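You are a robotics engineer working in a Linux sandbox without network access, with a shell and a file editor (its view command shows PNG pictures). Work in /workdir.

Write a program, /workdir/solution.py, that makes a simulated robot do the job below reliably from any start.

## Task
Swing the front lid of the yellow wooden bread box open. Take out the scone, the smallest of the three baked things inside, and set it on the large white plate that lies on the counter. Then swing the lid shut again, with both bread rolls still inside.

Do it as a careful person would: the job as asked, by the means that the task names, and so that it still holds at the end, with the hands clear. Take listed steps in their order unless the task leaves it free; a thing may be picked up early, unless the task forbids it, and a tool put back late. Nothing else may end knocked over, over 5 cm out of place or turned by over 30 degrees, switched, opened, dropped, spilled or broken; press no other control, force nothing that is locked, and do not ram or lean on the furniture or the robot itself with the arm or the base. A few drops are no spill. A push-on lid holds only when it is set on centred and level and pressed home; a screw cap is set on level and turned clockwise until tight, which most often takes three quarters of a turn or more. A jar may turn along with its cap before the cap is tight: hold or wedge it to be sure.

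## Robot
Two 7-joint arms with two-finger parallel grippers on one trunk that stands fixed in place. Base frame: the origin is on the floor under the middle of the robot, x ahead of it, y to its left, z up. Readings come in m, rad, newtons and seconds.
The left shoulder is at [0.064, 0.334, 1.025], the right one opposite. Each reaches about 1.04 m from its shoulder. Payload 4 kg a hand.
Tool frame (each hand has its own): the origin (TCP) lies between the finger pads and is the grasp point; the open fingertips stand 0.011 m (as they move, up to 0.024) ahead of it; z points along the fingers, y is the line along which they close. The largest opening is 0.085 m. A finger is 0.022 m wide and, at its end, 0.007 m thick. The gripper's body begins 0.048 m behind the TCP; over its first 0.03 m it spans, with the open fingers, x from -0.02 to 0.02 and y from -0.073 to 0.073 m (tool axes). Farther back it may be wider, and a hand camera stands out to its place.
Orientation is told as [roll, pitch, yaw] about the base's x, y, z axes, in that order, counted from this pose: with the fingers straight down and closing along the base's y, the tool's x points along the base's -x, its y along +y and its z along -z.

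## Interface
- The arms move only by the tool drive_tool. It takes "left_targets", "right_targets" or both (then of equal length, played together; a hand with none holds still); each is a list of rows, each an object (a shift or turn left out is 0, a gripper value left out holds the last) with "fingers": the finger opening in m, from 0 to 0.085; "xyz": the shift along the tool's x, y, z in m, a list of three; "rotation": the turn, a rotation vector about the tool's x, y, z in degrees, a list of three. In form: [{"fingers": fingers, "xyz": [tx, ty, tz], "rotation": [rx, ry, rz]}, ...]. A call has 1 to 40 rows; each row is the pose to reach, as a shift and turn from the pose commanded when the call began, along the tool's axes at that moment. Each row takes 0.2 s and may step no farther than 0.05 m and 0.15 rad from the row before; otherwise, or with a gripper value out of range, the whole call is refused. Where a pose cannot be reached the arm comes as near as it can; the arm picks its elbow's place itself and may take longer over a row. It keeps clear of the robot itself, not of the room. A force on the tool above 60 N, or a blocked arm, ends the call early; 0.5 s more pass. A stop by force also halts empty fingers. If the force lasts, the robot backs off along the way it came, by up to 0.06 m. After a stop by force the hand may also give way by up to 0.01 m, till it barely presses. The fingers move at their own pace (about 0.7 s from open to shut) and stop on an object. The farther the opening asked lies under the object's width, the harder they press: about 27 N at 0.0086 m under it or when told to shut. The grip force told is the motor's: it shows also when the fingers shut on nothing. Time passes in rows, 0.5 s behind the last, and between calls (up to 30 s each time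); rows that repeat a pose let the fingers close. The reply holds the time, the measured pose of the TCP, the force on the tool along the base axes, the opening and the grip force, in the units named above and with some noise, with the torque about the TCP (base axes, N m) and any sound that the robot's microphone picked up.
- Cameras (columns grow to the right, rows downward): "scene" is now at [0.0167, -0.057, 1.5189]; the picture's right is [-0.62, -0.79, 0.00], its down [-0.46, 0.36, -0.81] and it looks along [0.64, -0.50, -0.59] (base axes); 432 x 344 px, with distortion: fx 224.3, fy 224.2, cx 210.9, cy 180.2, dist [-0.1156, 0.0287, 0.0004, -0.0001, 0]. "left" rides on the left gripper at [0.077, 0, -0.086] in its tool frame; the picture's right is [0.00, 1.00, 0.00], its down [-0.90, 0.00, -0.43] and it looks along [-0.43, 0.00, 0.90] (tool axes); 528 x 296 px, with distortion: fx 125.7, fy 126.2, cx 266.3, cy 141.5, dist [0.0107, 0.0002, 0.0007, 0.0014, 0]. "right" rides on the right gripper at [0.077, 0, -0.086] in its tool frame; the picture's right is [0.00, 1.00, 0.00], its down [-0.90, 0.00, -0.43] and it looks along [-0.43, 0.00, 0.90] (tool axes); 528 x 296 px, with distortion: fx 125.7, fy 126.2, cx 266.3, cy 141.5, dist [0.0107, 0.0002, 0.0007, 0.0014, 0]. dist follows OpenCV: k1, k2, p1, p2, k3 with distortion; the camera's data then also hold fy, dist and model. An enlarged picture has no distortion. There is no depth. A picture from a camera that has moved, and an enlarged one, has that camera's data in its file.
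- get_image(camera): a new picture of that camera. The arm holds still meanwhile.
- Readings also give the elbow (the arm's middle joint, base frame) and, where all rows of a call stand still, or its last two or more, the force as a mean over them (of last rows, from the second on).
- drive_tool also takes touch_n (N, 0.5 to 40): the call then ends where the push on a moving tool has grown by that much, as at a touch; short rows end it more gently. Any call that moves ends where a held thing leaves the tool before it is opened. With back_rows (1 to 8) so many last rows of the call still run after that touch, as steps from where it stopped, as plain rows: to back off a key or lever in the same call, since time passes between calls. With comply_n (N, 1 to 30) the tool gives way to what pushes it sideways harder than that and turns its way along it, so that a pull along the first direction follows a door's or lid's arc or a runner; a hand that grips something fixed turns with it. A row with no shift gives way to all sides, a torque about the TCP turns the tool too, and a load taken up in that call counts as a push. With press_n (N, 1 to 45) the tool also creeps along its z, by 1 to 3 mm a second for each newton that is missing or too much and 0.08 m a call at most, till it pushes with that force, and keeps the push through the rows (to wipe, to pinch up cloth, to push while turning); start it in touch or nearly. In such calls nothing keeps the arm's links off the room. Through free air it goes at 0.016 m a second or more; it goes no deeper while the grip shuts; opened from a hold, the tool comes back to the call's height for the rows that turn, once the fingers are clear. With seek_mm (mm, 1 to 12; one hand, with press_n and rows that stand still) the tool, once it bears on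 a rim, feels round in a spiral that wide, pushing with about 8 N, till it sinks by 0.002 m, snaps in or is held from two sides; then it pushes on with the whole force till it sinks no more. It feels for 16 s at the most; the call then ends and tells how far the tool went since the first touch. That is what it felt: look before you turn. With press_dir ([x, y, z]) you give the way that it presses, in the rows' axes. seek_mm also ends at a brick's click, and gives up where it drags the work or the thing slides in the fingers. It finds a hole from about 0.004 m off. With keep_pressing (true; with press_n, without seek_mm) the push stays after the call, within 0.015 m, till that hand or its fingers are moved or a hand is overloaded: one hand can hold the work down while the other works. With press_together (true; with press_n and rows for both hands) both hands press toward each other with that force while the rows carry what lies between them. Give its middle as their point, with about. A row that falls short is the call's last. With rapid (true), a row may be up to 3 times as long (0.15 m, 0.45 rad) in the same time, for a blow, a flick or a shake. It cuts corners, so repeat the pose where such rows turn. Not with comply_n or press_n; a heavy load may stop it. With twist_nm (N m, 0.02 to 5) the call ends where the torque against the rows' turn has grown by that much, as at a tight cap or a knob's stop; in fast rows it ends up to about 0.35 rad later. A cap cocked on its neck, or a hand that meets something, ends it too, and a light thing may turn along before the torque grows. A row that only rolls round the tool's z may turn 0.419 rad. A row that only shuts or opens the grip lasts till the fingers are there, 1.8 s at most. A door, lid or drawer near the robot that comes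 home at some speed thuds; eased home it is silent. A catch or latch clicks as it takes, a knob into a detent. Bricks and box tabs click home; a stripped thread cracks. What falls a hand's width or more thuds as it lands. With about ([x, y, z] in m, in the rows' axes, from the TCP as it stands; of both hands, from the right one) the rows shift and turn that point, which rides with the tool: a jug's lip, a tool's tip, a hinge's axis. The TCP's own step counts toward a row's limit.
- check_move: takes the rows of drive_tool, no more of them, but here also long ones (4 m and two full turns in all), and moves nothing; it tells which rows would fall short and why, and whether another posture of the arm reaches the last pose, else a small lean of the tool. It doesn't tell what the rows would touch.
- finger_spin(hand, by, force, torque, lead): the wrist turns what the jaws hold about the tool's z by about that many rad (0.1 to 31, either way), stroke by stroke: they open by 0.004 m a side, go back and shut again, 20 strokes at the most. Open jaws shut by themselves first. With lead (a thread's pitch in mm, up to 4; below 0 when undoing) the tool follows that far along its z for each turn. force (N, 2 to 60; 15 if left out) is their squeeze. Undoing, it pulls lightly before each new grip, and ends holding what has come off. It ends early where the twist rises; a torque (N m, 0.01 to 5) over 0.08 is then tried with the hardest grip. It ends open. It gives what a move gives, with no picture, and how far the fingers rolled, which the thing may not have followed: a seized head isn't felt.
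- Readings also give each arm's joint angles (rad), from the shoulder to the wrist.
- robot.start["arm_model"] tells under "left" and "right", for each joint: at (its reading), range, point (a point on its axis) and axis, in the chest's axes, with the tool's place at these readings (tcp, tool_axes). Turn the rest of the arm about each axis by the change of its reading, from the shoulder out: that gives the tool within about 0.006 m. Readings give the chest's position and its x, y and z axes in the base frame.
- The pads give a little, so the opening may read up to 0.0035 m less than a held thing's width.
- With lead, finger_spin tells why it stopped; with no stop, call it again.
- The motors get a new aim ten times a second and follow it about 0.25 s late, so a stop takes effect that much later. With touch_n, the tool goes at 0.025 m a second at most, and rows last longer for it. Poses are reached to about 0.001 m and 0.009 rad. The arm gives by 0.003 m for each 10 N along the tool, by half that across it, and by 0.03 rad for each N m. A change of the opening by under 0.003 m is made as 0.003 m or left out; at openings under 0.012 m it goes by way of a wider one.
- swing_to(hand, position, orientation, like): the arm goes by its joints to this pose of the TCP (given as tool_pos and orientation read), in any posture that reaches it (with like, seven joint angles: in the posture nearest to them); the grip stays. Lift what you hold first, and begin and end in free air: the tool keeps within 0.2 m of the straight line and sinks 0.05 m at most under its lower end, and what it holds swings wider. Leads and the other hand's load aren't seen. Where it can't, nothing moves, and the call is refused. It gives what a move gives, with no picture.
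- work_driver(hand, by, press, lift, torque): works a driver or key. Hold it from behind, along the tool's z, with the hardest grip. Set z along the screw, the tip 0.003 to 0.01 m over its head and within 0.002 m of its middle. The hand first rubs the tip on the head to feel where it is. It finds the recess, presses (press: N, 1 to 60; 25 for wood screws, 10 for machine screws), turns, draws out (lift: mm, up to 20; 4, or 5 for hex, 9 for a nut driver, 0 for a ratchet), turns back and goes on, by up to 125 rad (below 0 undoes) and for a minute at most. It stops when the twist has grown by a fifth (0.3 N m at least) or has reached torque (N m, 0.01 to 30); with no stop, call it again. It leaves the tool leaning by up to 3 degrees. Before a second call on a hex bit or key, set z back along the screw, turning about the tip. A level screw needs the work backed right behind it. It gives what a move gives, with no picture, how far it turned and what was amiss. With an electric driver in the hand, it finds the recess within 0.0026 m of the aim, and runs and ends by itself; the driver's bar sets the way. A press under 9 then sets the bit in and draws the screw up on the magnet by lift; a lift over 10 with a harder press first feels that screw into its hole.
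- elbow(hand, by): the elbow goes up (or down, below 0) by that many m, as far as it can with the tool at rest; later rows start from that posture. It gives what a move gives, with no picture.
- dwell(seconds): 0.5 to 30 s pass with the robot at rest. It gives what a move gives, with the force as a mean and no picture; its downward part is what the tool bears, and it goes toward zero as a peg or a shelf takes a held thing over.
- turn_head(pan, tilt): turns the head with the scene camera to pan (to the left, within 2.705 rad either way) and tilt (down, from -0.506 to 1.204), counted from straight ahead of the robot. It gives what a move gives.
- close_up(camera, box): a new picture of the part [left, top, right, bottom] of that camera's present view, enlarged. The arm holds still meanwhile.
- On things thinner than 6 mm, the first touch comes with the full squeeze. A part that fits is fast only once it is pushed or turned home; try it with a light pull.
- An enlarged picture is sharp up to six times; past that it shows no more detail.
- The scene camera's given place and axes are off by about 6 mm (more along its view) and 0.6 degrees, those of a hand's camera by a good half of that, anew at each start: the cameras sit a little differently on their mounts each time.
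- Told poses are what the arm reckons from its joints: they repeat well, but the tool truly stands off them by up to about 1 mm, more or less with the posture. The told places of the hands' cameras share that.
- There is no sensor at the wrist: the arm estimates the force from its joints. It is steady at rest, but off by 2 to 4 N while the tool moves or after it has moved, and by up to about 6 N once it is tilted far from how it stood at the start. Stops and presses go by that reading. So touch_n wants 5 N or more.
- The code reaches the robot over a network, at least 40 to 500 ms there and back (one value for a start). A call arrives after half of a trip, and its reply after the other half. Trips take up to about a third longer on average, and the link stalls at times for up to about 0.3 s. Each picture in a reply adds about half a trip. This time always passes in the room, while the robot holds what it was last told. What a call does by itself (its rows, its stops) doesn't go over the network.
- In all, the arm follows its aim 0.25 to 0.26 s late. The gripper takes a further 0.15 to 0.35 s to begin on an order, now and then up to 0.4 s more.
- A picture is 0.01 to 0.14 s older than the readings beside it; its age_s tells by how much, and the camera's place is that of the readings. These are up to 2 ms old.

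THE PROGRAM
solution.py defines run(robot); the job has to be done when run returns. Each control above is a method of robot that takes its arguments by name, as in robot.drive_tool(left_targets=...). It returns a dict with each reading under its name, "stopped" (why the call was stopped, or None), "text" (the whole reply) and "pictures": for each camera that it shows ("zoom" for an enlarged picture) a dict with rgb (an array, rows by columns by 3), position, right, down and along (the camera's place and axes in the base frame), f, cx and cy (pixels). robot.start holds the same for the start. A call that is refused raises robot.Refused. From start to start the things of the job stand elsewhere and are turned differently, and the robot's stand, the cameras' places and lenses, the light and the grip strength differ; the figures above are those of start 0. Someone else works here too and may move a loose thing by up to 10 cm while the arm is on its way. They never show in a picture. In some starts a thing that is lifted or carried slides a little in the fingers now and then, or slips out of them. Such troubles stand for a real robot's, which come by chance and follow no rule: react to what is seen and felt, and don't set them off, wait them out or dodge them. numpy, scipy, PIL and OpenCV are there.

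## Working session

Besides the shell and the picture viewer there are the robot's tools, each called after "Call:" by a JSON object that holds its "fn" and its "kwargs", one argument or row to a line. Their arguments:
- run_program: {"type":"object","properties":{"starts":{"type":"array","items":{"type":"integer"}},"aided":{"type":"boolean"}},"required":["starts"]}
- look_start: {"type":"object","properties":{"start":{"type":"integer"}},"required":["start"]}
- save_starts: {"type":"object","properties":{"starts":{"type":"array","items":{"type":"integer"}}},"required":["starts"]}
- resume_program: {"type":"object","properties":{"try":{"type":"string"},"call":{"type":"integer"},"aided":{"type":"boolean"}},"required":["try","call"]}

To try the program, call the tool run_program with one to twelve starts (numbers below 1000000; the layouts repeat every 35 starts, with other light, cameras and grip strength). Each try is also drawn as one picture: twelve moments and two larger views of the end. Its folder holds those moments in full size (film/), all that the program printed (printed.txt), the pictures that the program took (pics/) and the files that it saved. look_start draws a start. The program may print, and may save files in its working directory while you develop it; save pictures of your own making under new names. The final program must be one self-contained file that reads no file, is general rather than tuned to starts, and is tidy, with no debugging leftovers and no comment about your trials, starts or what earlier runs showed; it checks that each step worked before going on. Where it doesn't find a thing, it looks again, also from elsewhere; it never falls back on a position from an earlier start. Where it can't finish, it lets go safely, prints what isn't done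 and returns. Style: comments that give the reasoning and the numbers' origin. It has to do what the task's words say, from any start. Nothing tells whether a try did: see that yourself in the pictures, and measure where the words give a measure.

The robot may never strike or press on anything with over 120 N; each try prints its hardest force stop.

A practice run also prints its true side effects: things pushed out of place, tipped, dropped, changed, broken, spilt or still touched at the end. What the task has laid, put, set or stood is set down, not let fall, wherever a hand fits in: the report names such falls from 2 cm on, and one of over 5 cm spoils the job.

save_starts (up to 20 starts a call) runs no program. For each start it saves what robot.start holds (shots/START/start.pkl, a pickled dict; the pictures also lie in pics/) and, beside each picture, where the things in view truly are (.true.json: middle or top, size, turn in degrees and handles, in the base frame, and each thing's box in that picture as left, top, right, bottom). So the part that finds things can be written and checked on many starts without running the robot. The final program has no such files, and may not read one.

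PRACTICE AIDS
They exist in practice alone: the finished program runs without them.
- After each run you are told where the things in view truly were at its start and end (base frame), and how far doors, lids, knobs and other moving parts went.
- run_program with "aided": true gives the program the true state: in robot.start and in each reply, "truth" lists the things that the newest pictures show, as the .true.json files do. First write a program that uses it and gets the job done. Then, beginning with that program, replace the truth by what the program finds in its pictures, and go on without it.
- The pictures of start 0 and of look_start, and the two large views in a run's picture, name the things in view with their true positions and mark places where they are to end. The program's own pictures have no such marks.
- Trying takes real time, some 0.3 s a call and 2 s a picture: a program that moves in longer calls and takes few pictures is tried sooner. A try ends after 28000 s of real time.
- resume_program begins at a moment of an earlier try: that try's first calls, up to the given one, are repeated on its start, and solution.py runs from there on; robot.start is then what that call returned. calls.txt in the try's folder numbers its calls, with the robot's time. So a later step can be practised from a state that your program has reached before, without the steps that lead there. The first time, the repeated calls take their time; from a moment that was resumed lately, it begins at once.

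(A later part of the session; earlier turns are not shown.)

Call:
{"fn": "run_program", "kwargs": {
  "starts": [700,1051,2103,3508,7010,14012,35013,70014,105015,350018,700020,875031]
}}

```text
start 700: the program ran to its end; ended at 126 s after 74 calls; force stops 0; side effects: none; picture: runs/043_start700/film.png
truly, at the start (base frame, m): bread box lid middle [0.878, -0.3, 1.016], turned to -0.0 degrees (shut 0.0, open 50.0); supper plate middle [0.605, -0.567, 0.921], turned 157.0 degrees; front right burner grate middle [0.61, 0.182, 0.932], turned -90.0 degrees; front right burner knob middle [0.442, 0.12, 0.838], turned to 0.0 degrees (shut 0.0, open 200.0); back right burner knob middle [0.442, 0.198, 0.838], turned to 0.0 degrees (shut 0.0, open 200.0)
truly, at the end (base frame, m): bread box lid middle [0.878, -0.3, 1.016], turned to -0.0 degrees (shut 0.0, open 50.0); scone middle [0.594, -0.574, 0.939], turned -70.0 degrees; supper plate middle [0.605, -0.567, 0.921], turned 157.0 degrees; left cancel key middle [0.821, -0.605, 0.955], slid to -0.0 (shut 0.0, open 0.003); toast shade dial middle [0.815, -0.655, 0.96], turned to 0.0 degrees (shut 0.0, open 240.0); right cancel key middle [0.821, -0.705, 0.955], slid to -0.0 (shut 0.0, open 0.003); left toaster lever middle [0.886, -0.596, 1.046], slid to -0.0 (shut 0.0, open 0.066); right toaster lever middle [0.886, -0.714, 1.046], slid to -0.0 (shut 0.0, open 0.066); corner chest top drawer middle [0.685, -0.449, 0.752], slid to 0.0 (shut 0.0, open 0.4); toaster middle [0.925, -0.655, 1.003], turned -90.0 degrees; front right burner grate middle [0.61, 0.182, 0.932], turned -90.0 degrees; back right burner knob middle [0.442, 0.198, 0.838], turned to 0.0 degrees (shut 0.0,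 open 200.0)
truly, parts that move: bread box lid turns from 0 (shut) to 50 (open) degrees: -0 at the start, -0 to 49.8 on the way, -0 at the end; front right burner knob turns from 0 (shut) to 200 (open) degrees: 0 at the start, 0 to 0 on the way, 0 at the end; back right burner knob turns from 0 (shut) to 200 (open) degrees: 0 at the start, 0 to 0 on the way, 0 at the end; left cancel key slides from 0 (shut) to 3 (open) mm: -0 at the start, -0 to -0 on the way, -0 at the end; left toaster lever slides from 0 (shut) to 66 (open) mm: -0 at the start, -0 to -0 on the way, -0 at the end; corner chest top drawer slides from 0 (shut) to 400 (open) mm: 0 at the start, 0 to 0 on the way, 0 at the end; toast shade dial turns from 0 (shut) to 240 (open) degrees: 0 at the start, 0 to 0 on the way, 0 at the end; right cancel key slides from 0 (shut) to 3 (open) mm: -0 at the start, -0 to -0 on the way, -0 at the end
Done: the scone is on the plate, and the lid is shut on both rolls.

start 1051: the program ran to its end; ended at 111 s after 71 calls; force stops 0; side effects: none; picture: runs/043_start1051/film.png
truly, at the start (base frame, m): bread box lid middle [0.878, -0.25, 1.016], turned to -0.0 degrees (shut 0.0, open 50.0); supper plate middle [0.57, -0.299, 0.921], turned -69.0 degrees; front right burner grate middle [0.61, 0.232, 0.932], turned -90.0 degrees; front right burner knob middle [0.442, 0.17, 0.838], turned to 0.0 degrees (shut 0.0, open 200.0); back right burner knob middle [0.442, 0.248, 0.838], turned to 0.0 degrees (shut 0.0, open 200.0)
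truly, at the end (base frame, m): bread box lid middle [0.878, -0.25, 1.016], turned to -0.0 degrees (shut 0.0, open 50.0); scone middle [0.571, -0.287, 0.939], turned -105.0 degrees; supper plate middle [0.57, -0.299, 0.921], turned -69.0 degrees; cabinet light switch middle [0.802, -0.23, 1.313], slid to 0.0 (shut 0.0, open 0.014); corner chest top drawer middle [0.685, -0.399, 0.752], slid to 0.0 (shut 0.0, open 0.4); front right burner grate middle [0.61, 0.232, 0.932], turned -90.0 degrees; back right burner knob middle [0.442, 0.248, 0.838], turned to 0.0 degrees (shut 0.0, open 200.0); front right burner knob middle [0.442, 0.17, 0.838], turned to 0.0 degrees (shut 0.0, open 200.0)
truly, parts that move: bread box lid turns from 0 (shut) to 50 (open) degrees: -0 at the start, -0 to 49.6 on the way, -0 at the end; front right burner knob turns from 0 (shut) to 200 (open) degrees: 0 at the start, 0 to 0 on the way, 0 at the end; back right burner knob turns from 0 (shut) to 200 (open) degrees: 0 at the start, 0 to 0 on the way, 0 at the end; cabinet light switch slides from 0 (shut) to 14 (open) mm: 0 at the start, 0 to 0 on the way, 0 at the end; left cancel key slides from 0 (shut) to 3 (open) mm: -0 at the start, -0 to -0 on the way, -0 at the end; left toaster lever slides from 0 (shut) to 66 (open) mm: -0 at the start, -0 to -0 on the way, -0 at the end; toast shade dial turns from 0 (shut) to 240 (open) degrees: 0 at the start, 0 to 0 on the way, 0 at the end; corner chest top drawer slides from 0 (shut) to 400 (open) mm: 0 at the start, 0 to 0 on the way, 0 at the end
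Done: the scone is on the plate, and the lid is shut on both rolls.

start 2103: the program ran to its end; ended at 131 s after 73 calls; force stops 0; side effects: none; picture: runs/043_start2103/film.png
truly, at the start (base frame, m): bread box lid middle [0.878, -0.25, 1.016], turned to -0.0 degrees (shut 0.0, open 50.0); supper plate middle [0.56, -0.345, 0.921], turned -87.0 degrees; front right burner knob middle [0.442, 0.17, 0.838], turned to 0.0 degrees (shut 0.0, open 200.0); front right burner grate middle [0.61, 0.232, 0.932], turned -90.0 degrees; back right burner knob middle [0.442, 0.248, 0.838], turned to 0.0 degrees (shut 0.0, open 200.0)
truly, at the end (base frame, m): bread box lid middle [0.878, -0.25, 1.016], turned to -0.0 degrees (shut 0.0, open 50.0); scone middle [0.557, -0.348, 0.939], turned -50.0 degrees; supper plate middle [0.56, -0.345, 0.921], turned -87.0 degrees; corner chest top drawer middle [0.685, -0.399, 0.752], slid to 0.0 (shut 0.0, open 0.4); left cancel key middle [0.822, -0.555, 0.955], slid to -0.0 (shut 0.0, open 0.003); toast shade dial middle [0.815, -0.605, 0.96], turned to 0.0 degrees (shut 0.0, open 240.0); front right burner grate middle [0.61, 0.232, 0.932], turned -90.0 degrees; left toaster lever middle [0.886, -0.546, 1.046], slid to -0.0 (shut 0.0, open 0.066); back right burner knob middle [0.442, 0.248, 0.838], turned to 0.0 degrees (shut 0.0, open 200.0); right cancel key middle [0.822, -0.655, 0.955], slid to -0.0 (shut 0.0, open 0.003); front right burner knob middle [0.442, 0.17, 0.838], turned to 0.0 degrees (shut 0.0, open 200.0)
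truly, parts that move: bread box lid turns from 0 (shut) to 50 (open) degrees: -0 at the start, -0 to 49.6 on the way, -0 at the end; front right burner knob turns from 0 (shut) to 200 (open) degrees: 0 at the start, 0 to 0 on the way, 0 at the end; back right burner knob turns from 0 (shut) to 200 (open) degrees: 0 at the start, 0 to 0 on the way, 0 at the end; left toaster lever slides from 0 (shut) to 66 (open) mm: -0 at the start, -0 to -0 on the way, -0 at the end; toast shade dial turns from 0 (shut) to 240 (open) degrees: 0 at the start, 0 to 0 on the way, 0 at the end; corner chest top drawer slides from 0 (shut) to 400 (open) mm: 0 at the start, 0 to 0 on the way, 0 at the end; right toaster lever slides from 0 (shut) to 66 (open) mm: -0 at the start, -0 to -0 on the way, -0 at the end; left cancel key slides from 0 (shut) to 3 (open) mm: -0 at the start, -0 to -0 on the way, -0 at the end
Done: the scone is on the plate, and the lid is shut on both rolls.

start 3508: the program ran to its end; ended at 126 s after 71 calls; force stops 0; side effects: none; picture: runs/043_start3508/film.png
truly, at the start (base frame, m): bread box lid middle [0.878, -0.35, 1.016], turned to -0.0 degrees (shut 0.0, open 50.0); supper plate middle [0.578, -0.589, 0.921], turned 169.0 degrees; front right burner grate middle [0.61, 0.132, 0.932], turned -90.0 degrees; front right burner knob middle [0.442, 0.07, 0.838], turned to 0.0 degrees (shut 0.0, open 200.0); back right burner knob middle [0.442, 0.148, 0.838], turned to 0.0 degrees (shut 0.0, open 200.0)
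truly, at the end (base frame, m): bread box lid middle [0.878, -0.35, 1.016], turned to -0.0 degrees (shut 0.0, open 50.0); scone middle [0.589, -0.59, 0.939], turned -84.0 degrees; supper plate middle [0.578, -0.589, 0.921], turned 169.0 degrees; left cancel key middle [0.821, -0.655, 0.955], slid to -0.0 (shut 0.0, open 0.003); toast shade dial middle [0.815, -0.705, 0.96], turned to 0.0 degrees (shut 0.0, open 240.0); right cancel key middle [0.821, -0.755, 0.955], slid to -0.0 (shut 0.0, open 0.003); left toaster lever middle [0.886, -0.646, 1.046], slid to -0.0 (shut 0.0, open 0.066); corner chest top drawer middle [0.685, -0.499, 0.752], slid to 0.0 (shut 0.0, open 0.4); right toaster lever middle [0.886, -0.764, 1.046], slid to -0.0 (shut 0.0, open 0.066); toaster middle [0.925, -0.705, 1.003], turned -90.0 degrees; front right burner grate middle [0.61, 0.132, 0.932], turned -90.0 degrees; front left burner grate middle [0.61, 0.532, 0.932], turned -90.0 degrees
truly, parts that move: bread box lid turns from 0 (shut) to 50 (open) degrees: -0 at the start, -0 to 49.3 on the way, -0 at the end; front right burner knob turns from 0 (shut) to 200 (open) degrees: 0 at the start, 0 to 0 on the way, 0 at the end; back right burner knob turns from 0 (shut) to 200 (open) degrees: 0 at the start, 0 to 0 on the way, 0 at the end; corner chest top drawer slides from 0 (shut) to 400 (open) mm: 0 at the start, 0 to 0 on the way, 0 at the end; left cancel key slides from 0 (shut) to 3 (open) mm: -0 at the start, -0 to -0 on the way, -0 at the end; left toaster lever slides from 0 (shut) to 66 (open) mm: -0 at the start, -0 to -0 on the way, -0 at the end; toast shade dial turns from 0 (shut) to 240 (open) degrees: 0 at the start, 0 to 0 on the way, 0 at the end; right cancel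 key slides from 0 (shut) to 3 (open) mm: -0 at the start, -0 to -0 on the way, -0 at the end
Done: the scone is on the plate, and the lid is shut on both rolls.

start 7010: the program ran to its end; ended at 148 s after 71 calls; force stops 0; side effects: none; picture: runs/043_start7010/film.png
truly, at the start (base frame, m): bread box lid middle [0.878, -0.3, 1.016], turned to -0.0 degrees (shut 0.0, open 50.0); supper plate middle [0.601, -0.602, 0.921], turned -38.0 degrees; front right burner knob middle [0.442, 0.12, 0.838], turned to 0.0 degrees (shut 0.0, open 200.0); front right burner grate middle [0.61, 0.182, 0.932], turned -90.0 degrees
truly, at the end (base frame, m): bread box lid middle [0.878, -0.3, 1.016], turned to -0.0 degrees (shut 0.0, open 50.0); scone middle [0.604, -0.602, 0.939], turned -84.0 degrees; supper plate middle [0.601, -0.602, 0.921], turned -38.0 degrees; toast shade dial middle [0.815, -0.655, 0.96], turned to 0.0 degrees (shut 0.0, open 240.0); left cancel key middle [0.821, -0.605, 0.955], slid to -0.0 (shut 0.0, open 0.003); right cancel key middle [0.821, -0.705, 0.955], slid to -0.0 (shut 0.0, open 0.003); left toaster lever middle [0.886, -0.596, 1.046], slid to -0.0 (shut 0.0, open 0.066); right toaster lever middle [0.886, -0.714, 1.046], slid to -0.0 (shut 0.0, open 0.066); corner chest top drawer middle [0.685, -0.449, 0.752], slid to 0.0 (shut 0.0, open 0.4); toaster middle [0.925, -0.655, 1.003], turned -90.0 degrees; front right burner grate middle [0.61, 0.182, 0.932], turned -90.0 degrees; back right burner knob middle [0.442, 0.198, 0.838], turned to 0.0 degrees (shut 0.0, open 200.0)
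truly, parts that move: bread box lid turns from 0 (shut) to 50 (open) degrees: -0 at the start, -0 to 49.4 on the way, -0 at the end; front right burner knob turns from 0 (shut) to 200 (open) degrees: 0 at the start, 0 to 0 on the way, 0 at the end; back right burner knob turns from 0 (shut) to 200 (open) degrees: 0 at the start, 0 to 0 on the way, 0 at the end; cabinet light switch slides from 0 (shut) to 14 (open) mm: 0 at the start, 0 to 0 on the way, 0 at the end; left toaster lever slides from 0 (shut) to 66 (open) mm: -0 at the start, -0 to -0 on the way, -0 at the end; corner chest top drawer slides from 0 (shut) to 400 (open) mm: 0 at the start, 0 to 0 on the way, 0 at the end; toast shade dial turns from 0 (shut) to 240 (open) degrees: 0 at the start, 0 to 0 on the way, 0 at the end; left cancel key slides from 0 (shut) to 3 (open) mm: -0 at the start, -0 to -0 on the way, -0 at the end
Done: the scone is on the plate, and the lid is shut on both rolls.

start 14012: the program ran to its end; ended at 145 s after 71 calls; force stops 0; side effects: none; picture: runs/043_start14012/film.png
truly, at the start (base frame, m): bread box lid middle [0.878, -0.25, 1.016], turned to -0.0 degrees (shut 0.0, open 50.0); supper plate middle [0.585, -0.552, 0.921], turned -5.0 degrees; front right burner grate middle [0.61, 0.232, 0.932], turned -90.0 degrees; front right burner knob middle [0.442, 0.17, 0.838], turned to 0.0 degrees (shut 0.0, open 200.0); back right burner knob middle [0.442, 0.248, 0.838], turned to 0.0 degrees (shut 0.0, open 200.0); cabinet light switch middle [0.802, -0.23, 1.313], slid to 0.0 (shut 0.0, open 0.014)
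truly, at the end (base frame, m): bread box lid middle [0.878, -0.25, 1.016], turned to -0.0 degrees (shut 0.0, open 50.0); scone middle [0.579, -0.545, 0.939], turned -83.0 degrees; supper plate middle [0.585, -0.552, 0.921], turned -5.0 degrees; toast shade dial middle [0.815, -0.605, 0.96], turned to 0.0 degrees (shut 0.0, open 240.0); left cancel key middle [0.821, -0.555, 0.955], slid to -0.0 (shut 0.0, open 0.003); right cancel key middle [0.821, -0.655, 0.955], slid to -0.0 (shut 0.0, open 0.003); left toaster lever middle [0.886, -0.546, 1.046], slid to -0.0 (shut 0.0, open 0.066); right toaster lever middle [0.886, -0.664, 1.046], slid to -0.0 (shut 0.0, open 0.066); corner chest top drawer middle [0.685, -0.399, 0.752], slid to 0.0 (shut 0.0, open 0.4); front right burner grate middle [0.61, 0.232, 0.932], turned -90.0 degrees; back right burner knob middle [0.442, 0.248, 0.838], turned to 0.0 degrees (shut 0.0, open 200.0); toaster middle [0.925, -0.605, 1.003], turned -90.0 degrees; front right burner knob middle [0.442, 0.17, 0.838], turned to 0.0 degrees (shut 0.0, open 200.0)
truly, parts that move: bread box lid turns from 0 (shut) to 50 (open) degrees: -0 at the start, -0 to 49.3 on the way, -0 at the end; front right burner knob turns from 0 (shut) to 200 (open) degrees: 0 at the start, 0 to 0 on the way, 0 at the end; back right burner knob turns from 0 (shut) to 200 (open) degrees: 0 at the start, 0 to 0 on the way, 0 at the end; cabinet light switch slides from 0 (shut) to 14 (open) mm: 0 at the start, 0 to 0 on the way, 0 at the end; left cancel key slides from 0 (shut) to 3 (open) mm: -0 at the start, -0 to -0 on the way, -0 at the end; left toaster lever slides from 0 (shut) to 66 (open) mm: -0 at the start, -0 to -0 on the way, -0 at the end; toast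 shade dial turns from 0 (shut) to 240 (open) degrees: 0 at the start, 0 to 0 on the way, 0 at the end; corner chest top drawer slides from 0 (shut) to 400 (open) mm: 0 at the start, 0 to 0 on the way, 0 at the end
Done: the scone is on the plate, and the lid is shut on both rolls.

start 35013: the program ran to its end; ended at 137 s after 73 calls; force stops 0; side effects: none; picture: runs/043_start35013/film.png
truly, at the start (base frame, m): bread box lid middle [0.878, -0.25, 1.016], turned to -0.0 degrees (shut 0.0, open 50.0); supper plate middle [0.628, -0.412, 0.921], turned -79.0 degrees; front right burner knob middle [0.442, 0.17, 0.838], turned to 0.0 degrees (shut 0.0, open 200.0); front right burner grate middle [0.61, 0.232, 0.932], turned -90.0 degrees; back right burner knob middle [0.442, 0.248, 0.838], turned to 0.0 degrees (shut 0.0, open 200.0)
truly, at the end (base frame, m): bread box lid middle [0.878, -0.25, 1.016], turned to -0.0 degrees (shut 0.0, open 50.0); scone middle [0.62, -0.411, 0.939], turned -77.0 degrees; supper plate middle [0.628, -0.412, 0.921], turned -79.0 degrees; left cancel key middle [0.821, -0.555, 0.955], slid to -0.0 (shut 0.0, open 0.003); toast shade dial middle [0.815, -0.605, 0.96], turned to 0.0 degrees (shut 0.0, open 240.0); corner chest top drawer middle [0.685, -0.399, 0.752], slid to 0.0 (shut 0.0, open 0.4); left toaster lever middle [0.886, -0.546, 1.046], slid to -0.0 (shut 0.0, open 0.066); right cancel key middle [0.821, -0.655, 0.955], slid to -0.0 (shut 0.0, open 0.003); front right burner grate middle [0.61, 0.232, 0.932], turned -90.0 degrees; right toaster lever middle [0.886, -0.664, 1.046], slid to -0.0 (shut 0.0, open 0.066); toaster middle [0.925, -0.605, 1.003], turned -90.0 degrees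; back right burner knob middle [0.442, 0.248, 0.838], turned to 0.0 degrees (shut 0.0, open 200.0); honey bottle middle [0.99, -0.37, 1.163], turned -90.0 degrees; front right burner knob middle [0.442, 0.17, 0.838], turned to 0.0 degrees (shut 0.0, open 200.0)
truly, parts that move: bread box lid turns from 0 (shut) to 50 (open) degrees: -0 at the start, -0 to 49.6 on the way, -0 at the end; front right burner knob turns from 0 (shut) to 200 (open) degrees: 0 at the start, 0 to 0 on the way, 0 at the end; back right burner knob turns from 0 (shut) to 200 (open) degrees: 0 at the start, 0 to 0 on the way, 0 at the end; left toaster lever slides from 0 (shut) to 66 (open) mm: -0 at the start, -0 to -0 on the way, -0 at the end; toast shade dial turns from 0 (shut) to 240 (open) degrees: 0 at the start, 0 to 0 on the way, 0 at the end; corner chest top drawer slides from 0 (shut) to 400 (open) mm: 0 at the start, 0 to 0 on the way, 0 at the end; right cancel key slides from 0 (shut) to 3 (open) mm: -0 at the start, -0 to -0 on the way, -0 at the end; left cancel key slides from 0 (shut) to 3 (open) mm: -0 at the start, -0 to -0 on the way, -0 at the end
Done: the scone is on the plate, and the lid is shut on both rolls.

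start 70014: the program ran to its end; ended at 140 s after 73 calls; force stops 0; side effects: none; picture: runs/043_start70014/film.png
truly, at the start (base frame, m): bread box lid middle [0.878, -0.25, 1.016], turned to -0.0 degrees (shut 0.0, open 50.0); supper plate middle [0.617, -0.59, 0.921], turned 165.0 degrees; front right burner knob middle [0.442, 0.17, 0.838], turned to 0.0 degrees (shut 0.0, open 200.0); front right burner grate middle [0.61, 0.232, 0.932], turned -90.0 degrees
truly, at the end (base frame, m): bread box lid middle [0.878, -0.25, 1.016], turned to -0.0 degrees (shut 0.0, open 50.0); scone middle [0.617, -0.591, 0.939], turned -80.0 degrees; supper plate middle [0.617, -0.59, 0.921], turned 165.0 degrees; toast shade dial middle [0.815, -0.605, 0.96], turned to 0.0 degrees (shut 0.0, open 240.0); left cancel key middle [0.822, -0.555, 0.955], slid to -0.0 (shut 0.0, open 0.003); right cancel key middle [0.822, -0.655, 0.955], slid to -0.0 (shut 0.0, open 0.003); left toaster lever middle [0.886, -0.546, 1.046], slid to -0.0 (shut 0.0, open 0.066); right toaster lever middle [0.886, -0.664, 1.046], slid to -0.0 (shut 0.0, open 0.066); toaster middle [0.925, -0.605, 1.003], turned -90.0 degrees; corner chest top drawer middle [0.685, -0.399, 0.752], slid to 0.0 (shut 0.0, open 0.4); front right burner grate middle [0.61, 0.232, 0.932], turned -90.0 degrees; back right burner knob middle [0.442, 0.248, 0.838], turned to 0.0 degrees (shut 0.0, open 200.0); front right burner knob middle [0.442, 0.17, 0.838], turned to 0.0 degrees (shut 0.0, open 200.0)
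truly, parts that move: bread box lid turns from 0 (shut) to 50 (open) degrees: -0 at the start, -0 to 49.3 on the way, -0 at the end; front right burner knob turns from 0 (shut) to 200 (open) degrees: 0 at the start, 0 to 0 on the way, 0 at the end; back right burner knob turns from 0 (shut) to 200 (open) degrees: 0 at the start, 0 to 0 on the way, 0 at the end; left toaster lever slides from 0 (shut) to 66 (open) mm: -0 at the start, -0 to -0 on the way, -0 at the end; toast shade dial turns from 0 (shut) to 240 (open) degrees: 0 at the start, 0 to 0 on the way, 0 at the end; corner chest top drawer slides from 0 (shut) to 400 (open) mm: 0 at the start, 0 to 0 on the way, 0 at the end; right cancel key slides from 0 (shut) to 3 (open) mm: -0 at the start, -0 to -0 on the way, -0 at the end; left cancel key slides from 0 (shut) to 3 (open) mm: -0 at the start, -0 to -0 on the way, -0 at the end
Done: the scone is on the plate, and the lid is shut on both rolls.

start 105015: the program ran to its end; ended at 120 s after 71 calls; force stops 0; side effects: none; picture: runs/043_start105015/film.png
truly, at the start (base frame, m): bread box lid middle [0.878, -0.3, 1.016], turned to -0.0 degrees (shut 0.0, open 50.0); supper plate middle [0.635, -0.374, 0.921], turned 161.0 degrees; front right burner grate middle [0.61, 0.182, 0.932], turned -90.0 degrees; front right burner knob middle [0.442, 0.12, 0.838], turned to 0.0 degrees (shut 0.0, open 200.0); back right burner knob middle [0.442, 0.198, 0.838], turned to 0.0 degrees (shut 0.0, open 200.0)
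truly, at the end (base frame, m): bread box lid middle [0.878, -0.3, 1.016], turned to -0.0 degrees (shut 0.0, open 50.0); scone middle [0.644, -0.368, 0.939], turned -83.0 degrees; supper plate middle [0.635, -0.374, 0.921], turned 161.0 degrees; corner chest top drawer middle [0.685, -0.449, 0.752], slid to 0.0 (shut 0.0, open 0.4); left cancel key middle [0.821, -0.605, 0.955], slid to -0.0 (shut 0.0, open 0.003); left toaster lever middle [0.886, -0.596, 1.046], slid to -0.0 (shut 0.0, open 0.066); toast shade dial middle [0.815, -0.655, 0.96], turned to 0.0 degrees (shut 0.0, open 240.0); bread box middle [0.949, -0.3, 1.001], turned -90.0 degrees; creamer middle [0.985, -0.265, 1.131], turned -90.0 degrees; front right burner grate middle [0.61, 0.182, 0.932], turned -90.0 degrees; honey bottle middle [0.99, -0.42, 1.163], turned -90.0 degrees; toothpick jar middle [1.0, -0.33, 1.134], turned -90.0 degrees; right cancel key middle [0.821, -0.705, 0.955], slid to -0.0 (shut 0.0, open 0.003); back right burner knob middle [0.442, 0.198, 0.838], turned to 0.0 degrees (shut 0.0, open 200.0)
truly, parts that move: bread box lid turns from 0 (shut) to 50 (open) degrees: -0 at the start, -0 to 49.4 on the way, -0 at the end; front right burner knob turns from 0 (shut) to 200 (open) degrees: 0 at the start, 0 to 0 on the way, 0 at the end; back right burner knob turns from 0 (shut) to 200 (open) degrees: 0 at the start, 0 to 0 on the way, 0 at the end; left cancel key slides from 0 (shut) to 3 (open) mm: -0 at the start, -0 to -0 on the way, -0 at the end; left toaster lever slides from 0 (shut) to 66 (open) mm: -0 at the start, -0 to -0 on the way, -0 at the end; corner chest top drawer slides from 0 (shut) to 400 (open) mm: 0 at the start, 0 to 0 on the way, 0 at the end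; toast shade dial turns from 0 (shut) to 240 (open) degrees: 0 at the start, 0 to 0 on the way, 0 at the end; right cancel key slides from 0 (shut) to 3 (open) mm: -0 at the start, -0 to -0 on the way, -0 at the end
Done: the scone is on the plate, and the lid is shut on both rolls.

start 350018: the program ran to its end; ended at 144 s after 71 calls; force stops 0; side effects: none; picture: runs/043_start350018/film.png
truly, at the start (base frame, m): bread box lid middle [0.878, -0.25, 1.016], turned to -0.0 degrees (shut 0.0, open 50.0); supper plate middle [0.624, -0.503, 0.921], turned 104.0 degrees; front right burner grate middle [0.61, 0.232, 0.932], turned -90.0 degrees; front right burner knob middle [0.442, 0.17, 0.838], turned to 0.0 degrees (shut 0.0, open 200.0); back right burner knob middle [0.442, 0.248, 0.838], turned to 0.0 degrees (shut 0.0, open 200.0)
truly, at the end (base frame, m): bread box lid middle [0.878, -0.25, 1.016], turned to -0.0 degrees (shut 0.0, open 50.0); scone middle [0.627, -0.498, 0.939], turned -82.0 degrees; supper plate middle [0.624, -0.503, 0.921], turned 104.0 degrees; left cancel key middle [0.821, -0.555, 0.955], slid to -0.0 (shut 0.0, open 0.003); toast shade dial middle [0.815, -0.605, 0.96], turned to 0.0 degrees (shut 0.0, open 240.0); right cancel key middle [0.821, -0.655, 0.955], slid to -0.0 (shut 0.0, open 0.003); left toaster lever middle [0.886, -0.546, 1.046], slid to -0.0 (shut 0.0, open 0.066); corner chest top drawer middle [0.685, -0.399, 0.752], slid to 0.0 (shut 0.0, open 0.4); right toaster lever middle [0.886, -0.664, 1.046], slid to -0.0 (shut 0.0, open 0.066); toaster middle [0.925, -0.605, 1.003], turned -90.0 degrees; front right burner grate middle [0.61, 0.232, 0.932], turned -90.0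 degrees; back right burner knob middle [0.442, 0.248, 0.838], turned to 0.0 degrees (shut 0.0, open 200.0); front right burner knob middle [0.442, 0.17, 0.838], turned to 0.0 degrees (shut 0.0, open 200.0)
truly, parts that move: bread box lid turns from 0 (shut) to 50 (open) degrees: -0 at the start, -0 to 49.6 on the way, -0 at the end; front right burner knob turns from 0 (shut) to 200 (open) degrees: 0 at the start, 0 to 0 on the way, 0 at the end; back right burner knob turns from 0 (shut) to 200 (open) degrees: 0 at the start, 0 to 0 on the way, 0 at the end; left cancel key slides from 0 (shut) to 3 (open) mm: -0 at the start, -0 to -0 on the way, -0 at the end; left toaster lever slides from 0 (shut) to 66 (open) mm: -0 at the start, -0 to -0 on the way, -0 at the end; toast shade dial turns from 0 (shut) to 240 (open) degrees: 0 at the start, 0 to 0 on the way, 0 at the end; corner chest top drawer slides from 0 (shut) to 400 (open) mm: 0 at the start, 0 to 0 on the way, 0 at the end; right cancel key slides from 0 (shut) to 3 (open) mm: -0 at the start, -0 to -0 on the way, -0 at the end
Done: the scone is on the plate, and the lid is shut on both rolls.

start 700020: the program ran to its end; ended at 136 s after 71 calls; force stops 0; side effects: none; picture: runs/043_start700020/film.png
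truly, at the start (base frame, m): bread box lid middle [0.878, -0.25, 1.016], turned to -0.0 degrees (shut 0.0, open 50.0); supper plate middle [0.594, -0.547, 0.921], turned 141.0 degrees; front right burner knob middle [0.442, 0.17, 0.838], turned to 0.0 degrees (shut 0.0, open 200.0); front right burner grate middle [0.61, 0.232, 0.932], turned -90.0 degrees; back right burner knob middle [0.442, 0.248, 0.838], turned to 0.0 degrees (shut 0.0, open 200.0)
truly, at the end (base frame, m): bread box lid middle [0.878, -0.25, 1.016], turned to -0.0 degrees (shut 0.0, open 50.0); scone middle [0.588, -0.539, 0.939], turned -80.0 degrees; supper plate middle [0.594, -0.547, 0.921], turned 141.0 degrees; toast shade dial middle [0.815, -0.605, 0.96], turned to 0.0 degrees (shut 0.0, open 240.0); left cancel key middle [0.821, -0.555, 0.955], slid to -0.0 (shut 0.0, open 0.003); right cancel key middle [0.821, -0.655, 0.955], slid to -0.0 (shut 0.0, open 0.003); left toaster lever middle [0.886, -0.546, 1.046], slid to -0.0 (shut 0.0, open 0.066); corner chest top drawer middle [0.685, -0.399, 0.752], slid to 0.0 (shut 0.0, open 0.4); right toaster lever middle [0.886, -0.664, 1.046], slid to -0.0 (shut 0.0, open 0.066); front right burner grate middle [0.61, 0.232, 0.932], turned -90.0 degrees; toaster middle [0.925, -0.605, 1.003], turned -90.0 degrees; back right burner knob middle [0.442, 0.248, 0.838], turned to 0.0 degrees (shut 0.0, open 200.0); front right burner knob middle [0.442, 0.17, 0.838], turned to 0.0 degrees (shut 0.0, open 200.0)
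truly, parts that move: bread box lid turns from 0 (shut) to 50 (open) degrees: -0 at the start, -0 to 50 on the way, -0 at the end; front right burner knob turns from 0 (shut) to 200 (open) degrees: 0 at the start, 0 to 0 on the way, 0 at the end; back right burner knob turns from 0 (shut) to 200 (open) degrees: 0 at the start, 0 to 0 on the way, 0 at the end; cabinet light switch slides from 0 (shut) to 14 (open) mm: 0 at the start, 0 to 0 on the way, 0 at the end; left toaster lever slides from 0 (shut) to 66 (open) mm: -0 at the start, -0 to -0 on the way, -0 at the end; toast shade dial turns from 0 (shut) to 240 (open) degrees: 0 at the start, 0 to 0 on the way, 0 at the end; corner chest top drawer slides from 0 (shut) to 400 (open) mm: 0 at the start, 0 to 0 on the way, 0 at the end; right cancel key slides from 0 (shut) to 3 (open) mm: -0 at the start, -0 to -0 on the way, -0 at the end
Done: the scone is on the plate, and the lid is shut on both rolls.

start 875031: the program ran to its end; ended at 156 s after 73 calls; force stops 0; side effects: none; picture: runs/043_start875031/film.png
truly, at the start (base frame, m): bread box lid middle [0.878, -0.25, 1.016], turned to -0.0 degrees (shut 0.0, open 50.0); supper plate middle [0.651, -0.549, 0.921], turned -109.0 degrees; front right burner knob middle [0.442, 0.17, 0.838], turned to 0.0 degrees (shut 0.0, open 200.0); front right burner grate middle [0.61, 0.232, 0.932], turned -90.0 degrees; back right burner knob middle [0.442, 0.248, 0.838], turned to 0.0 degrees (shut 0.0, open 200.0)
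truly, at the end (base frame, m): bread box lid middle [0.878, -0.25, 1.016], turned to -0.0 degrees (shut 0.0, open 50.0); scone middle [0.647, -0.55, 0.939], turned -81.0 degrees; supper plate middle [0.651, -0.549, 0.921], turned -109.0 degrees; toast shade dial middle [0.815, -0.605, 0.96], turned to 0.0 degrees (shut 0.0, open 240.0); left cancel key middle [0.822, -0.555, 0.955], slid to -0.0 (shut 0.0, open 0.003); right cancel key middle [0.822, -0.655, 0.955], slid to -0.0 (shut 0.0, open 0.003); left toaster lever middle [0.886, -0.546, 1.046], slid to -0.0 (shut 0.0, open 0.066); right toaster lever middle [0.886, -0.664, 1.046], slid to -0.0 (shut 0.0, open 0.066); toaster middle [0.925, -0.605, 1.003], turned -90.0 degrees; corner chest top drawer middle [0.685, -0.399, 0.752], slid to 0.0 (shut 0.0, open 0.4); front right burner grate middle [0.61, 0.232, 0.932], turned -90.0 degrees; back right burner knob middle [0.442, 0.248, 0.838], turned to 0.0 degrees (shut 0.0, open 200.0); front right burner knob middle [0.442, 0.17, 0.838], turned to 0.0 degrees (shut 0.0, open 200.0)
truly, parts that move: bread box lid turns from 0 (shut) to 50 (open) degrees: -0 at the start, -0 to 49.8 on the way, -0 at the end; front right burner knob turns from 0 (shut) to 200 (open) degrees: 0 at the start, 0 to 0 on the way, 0 at the end; back right burner knob turns from 0 (shut) to 200 (open) degrees: 0 at the start, 0 to 0 on the way, 0 at the end; cabinet light switch slides from 0 (shut) to 14 (open) mm: 0 at the start, 0 to 0 on the way, 0 at the end; left toaster lever slides from 0 (shut) to 66 (open) mm: -0 at the start, -0 to -0 on the way, -0 at the end; toast shade dial turns from 0 (shut) to 240 (open) degrees: 0 at the start, 0 to 0 on the way, 0 at the end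; corner chest top drawer slides from 0 (shut) to 400 (open) mm: 0 at the start, 0 to 0 on the way, 0 at the end; left cancel key slides from 0 (shut) to 3 (open) mm: -0 at the start, -0 to -0 on the way, -0 at the end
Done: the scone is on the plate, and the lid is shut on both rolls.
```

```bash
cd /workdir && ls runs/043_start700 runs/043_start700/film runs/043_start700/pics | tr '\n' ' ' | cut -c1-1100; echo; sed -n '44,56p' runs/043_start700/calls.txt | cut -c1-170
```

```text
runs/043_start700: calls.txt film film.png pics printed.txt solution.py  runs/043_start700/film: 00_0s.png 01_19s.png 02_25s.png 03_39s.png 04_51s.png 05_62s.png 06_70s.png 07_81s.png 08_96s.png 09_112s.png 10_119s.png 11_126s.png  runs/043_start700/pics: 000_left.json 000_left.png 000_right.json 000_right.png 000_scene.json 000_scene.png 005_right.json 005_right.png 007_zoom.json 007_zoom.png 010_right.json 010_right.png 021_zoom.json 021_zoom.png 024_zoom.json 024_zoom.png 026_zoom.json 026_zoom.png 046_zoom.json 046_zoom.png 048_zoom.json 048_zoom.png 065_right.json 065_right.png 070_right.json 070_right.png 071_zoom.json 071_zoom.png 073_zoom.json 073_zoom.png 075_zoom.json 075_zoom.png 087_zoom.json 087_zoom.png 089_right.json 089_right.png 090_zoom.json 090_zoom.png 

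44 75.8 s drive_tool
45 77.5 s drive_tool
46 78.6 s dwell
47 79.8 s dwell
48 80.9 s dwell
49 82.0 s drive_tool
50 84.7 s drive_tool
51 90.6 s drive_tool
52 90.7 s get_image
53 93.0 s drive_tool
54 94.9 s drive_tool
55 96.3 s drive_tool
56 96.5 s get_image
```

```bash
cd /workdir && cmp solution.py runs/043_start700/solution.py && echo same && python - <<'EOF'
import glob,json,os,cv2,numpy as np
ims=[]
for d in sorted(glob.glob('runs/042_start*'))+sorted(glob.glob('runs/043_start*')):
    C=[l.split() for l in open(d+'/calls.txt') if l.strip() and l[0].isdigit()]
    tail=[c for c in C]
    # from the last dwell on: d = drive, w = dwell, i = picture, z = close-up
    s=''.join({'drive_tool':'d','dwell':'w','get_image':'i','close_up':'z'}.get(c[3],'s') for c in C)
    k=s.index('www',s.index('www')+3)+3
    print(d.split('start')[1].rjust(7),s[k:])
    if '043' in d[:9]:
        Z=sorted(glob.glob(d+'/pics/*_zoom.png'))
        a=cv2.resize(cv2.imread(Z[-4]),(230,129)); b=cv2.resize(cv2.imread(Z[-2]),(230,129)); c=cv2.resize(cv2.imread(Z[-1]),(230,129))
        cv2.putText(a,d.split('start')[1],(3,14),0,0.5,(0,255,0),1); ims.append(np.hstack([a,b,c]))
cv2.imwrite('/tmp/t.png',np.hstack([np.vstack(ims[:6]),np.vstack(ims[6:])]))
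EOF
```

```text
same
     16 dddwwwidddizdzdzddddddddzdizd
      6 dddidddizdzdzddddddddzdizd
      7 dddidddizdzdzddddddddzdizd
 105015 dddidddizdzdzddddddddzdizd
   1051 dddidddizdzdzddddddddzdizd
  14012 dddidddizdzdzddddddddzdizd
   2103 dddididddizdzdzddddddddzdizd
 350018 dddidddizdzdzddddddddzdizd
  35013 dddididddizdzdzddddddddzdizd
   3508 dddidddizdzdzddddddddzdizd
    700 ddzdzddddddwwwdddidddizdzdzddddddddzdizd
 700020 dddidddizdzdzddddddddzdizd
  70014 dddididddizdzdzddddddddzdizd
   7010 dddidddizdzdzddddddddzdizd
 875031 dddididddizdzdzddddddddzdizd
```

View /tmp/t.png

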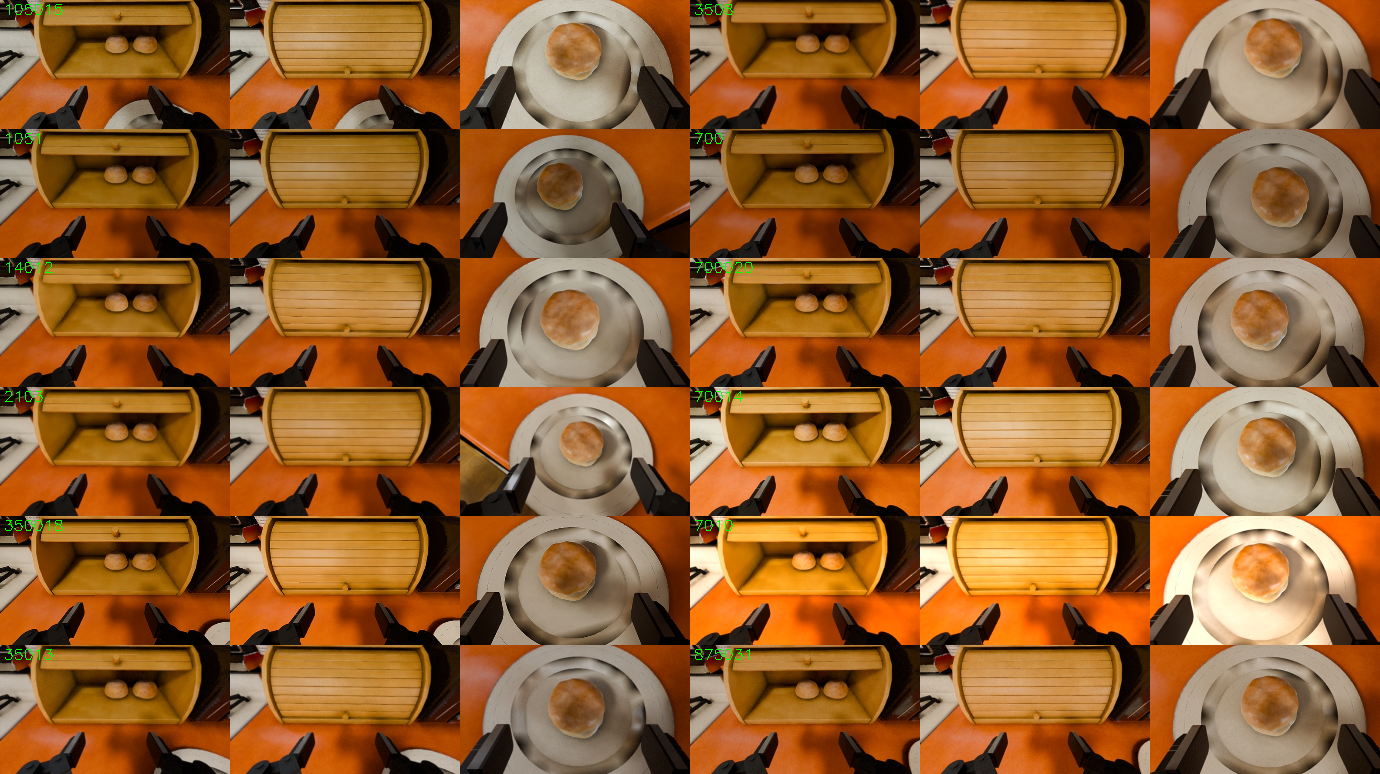

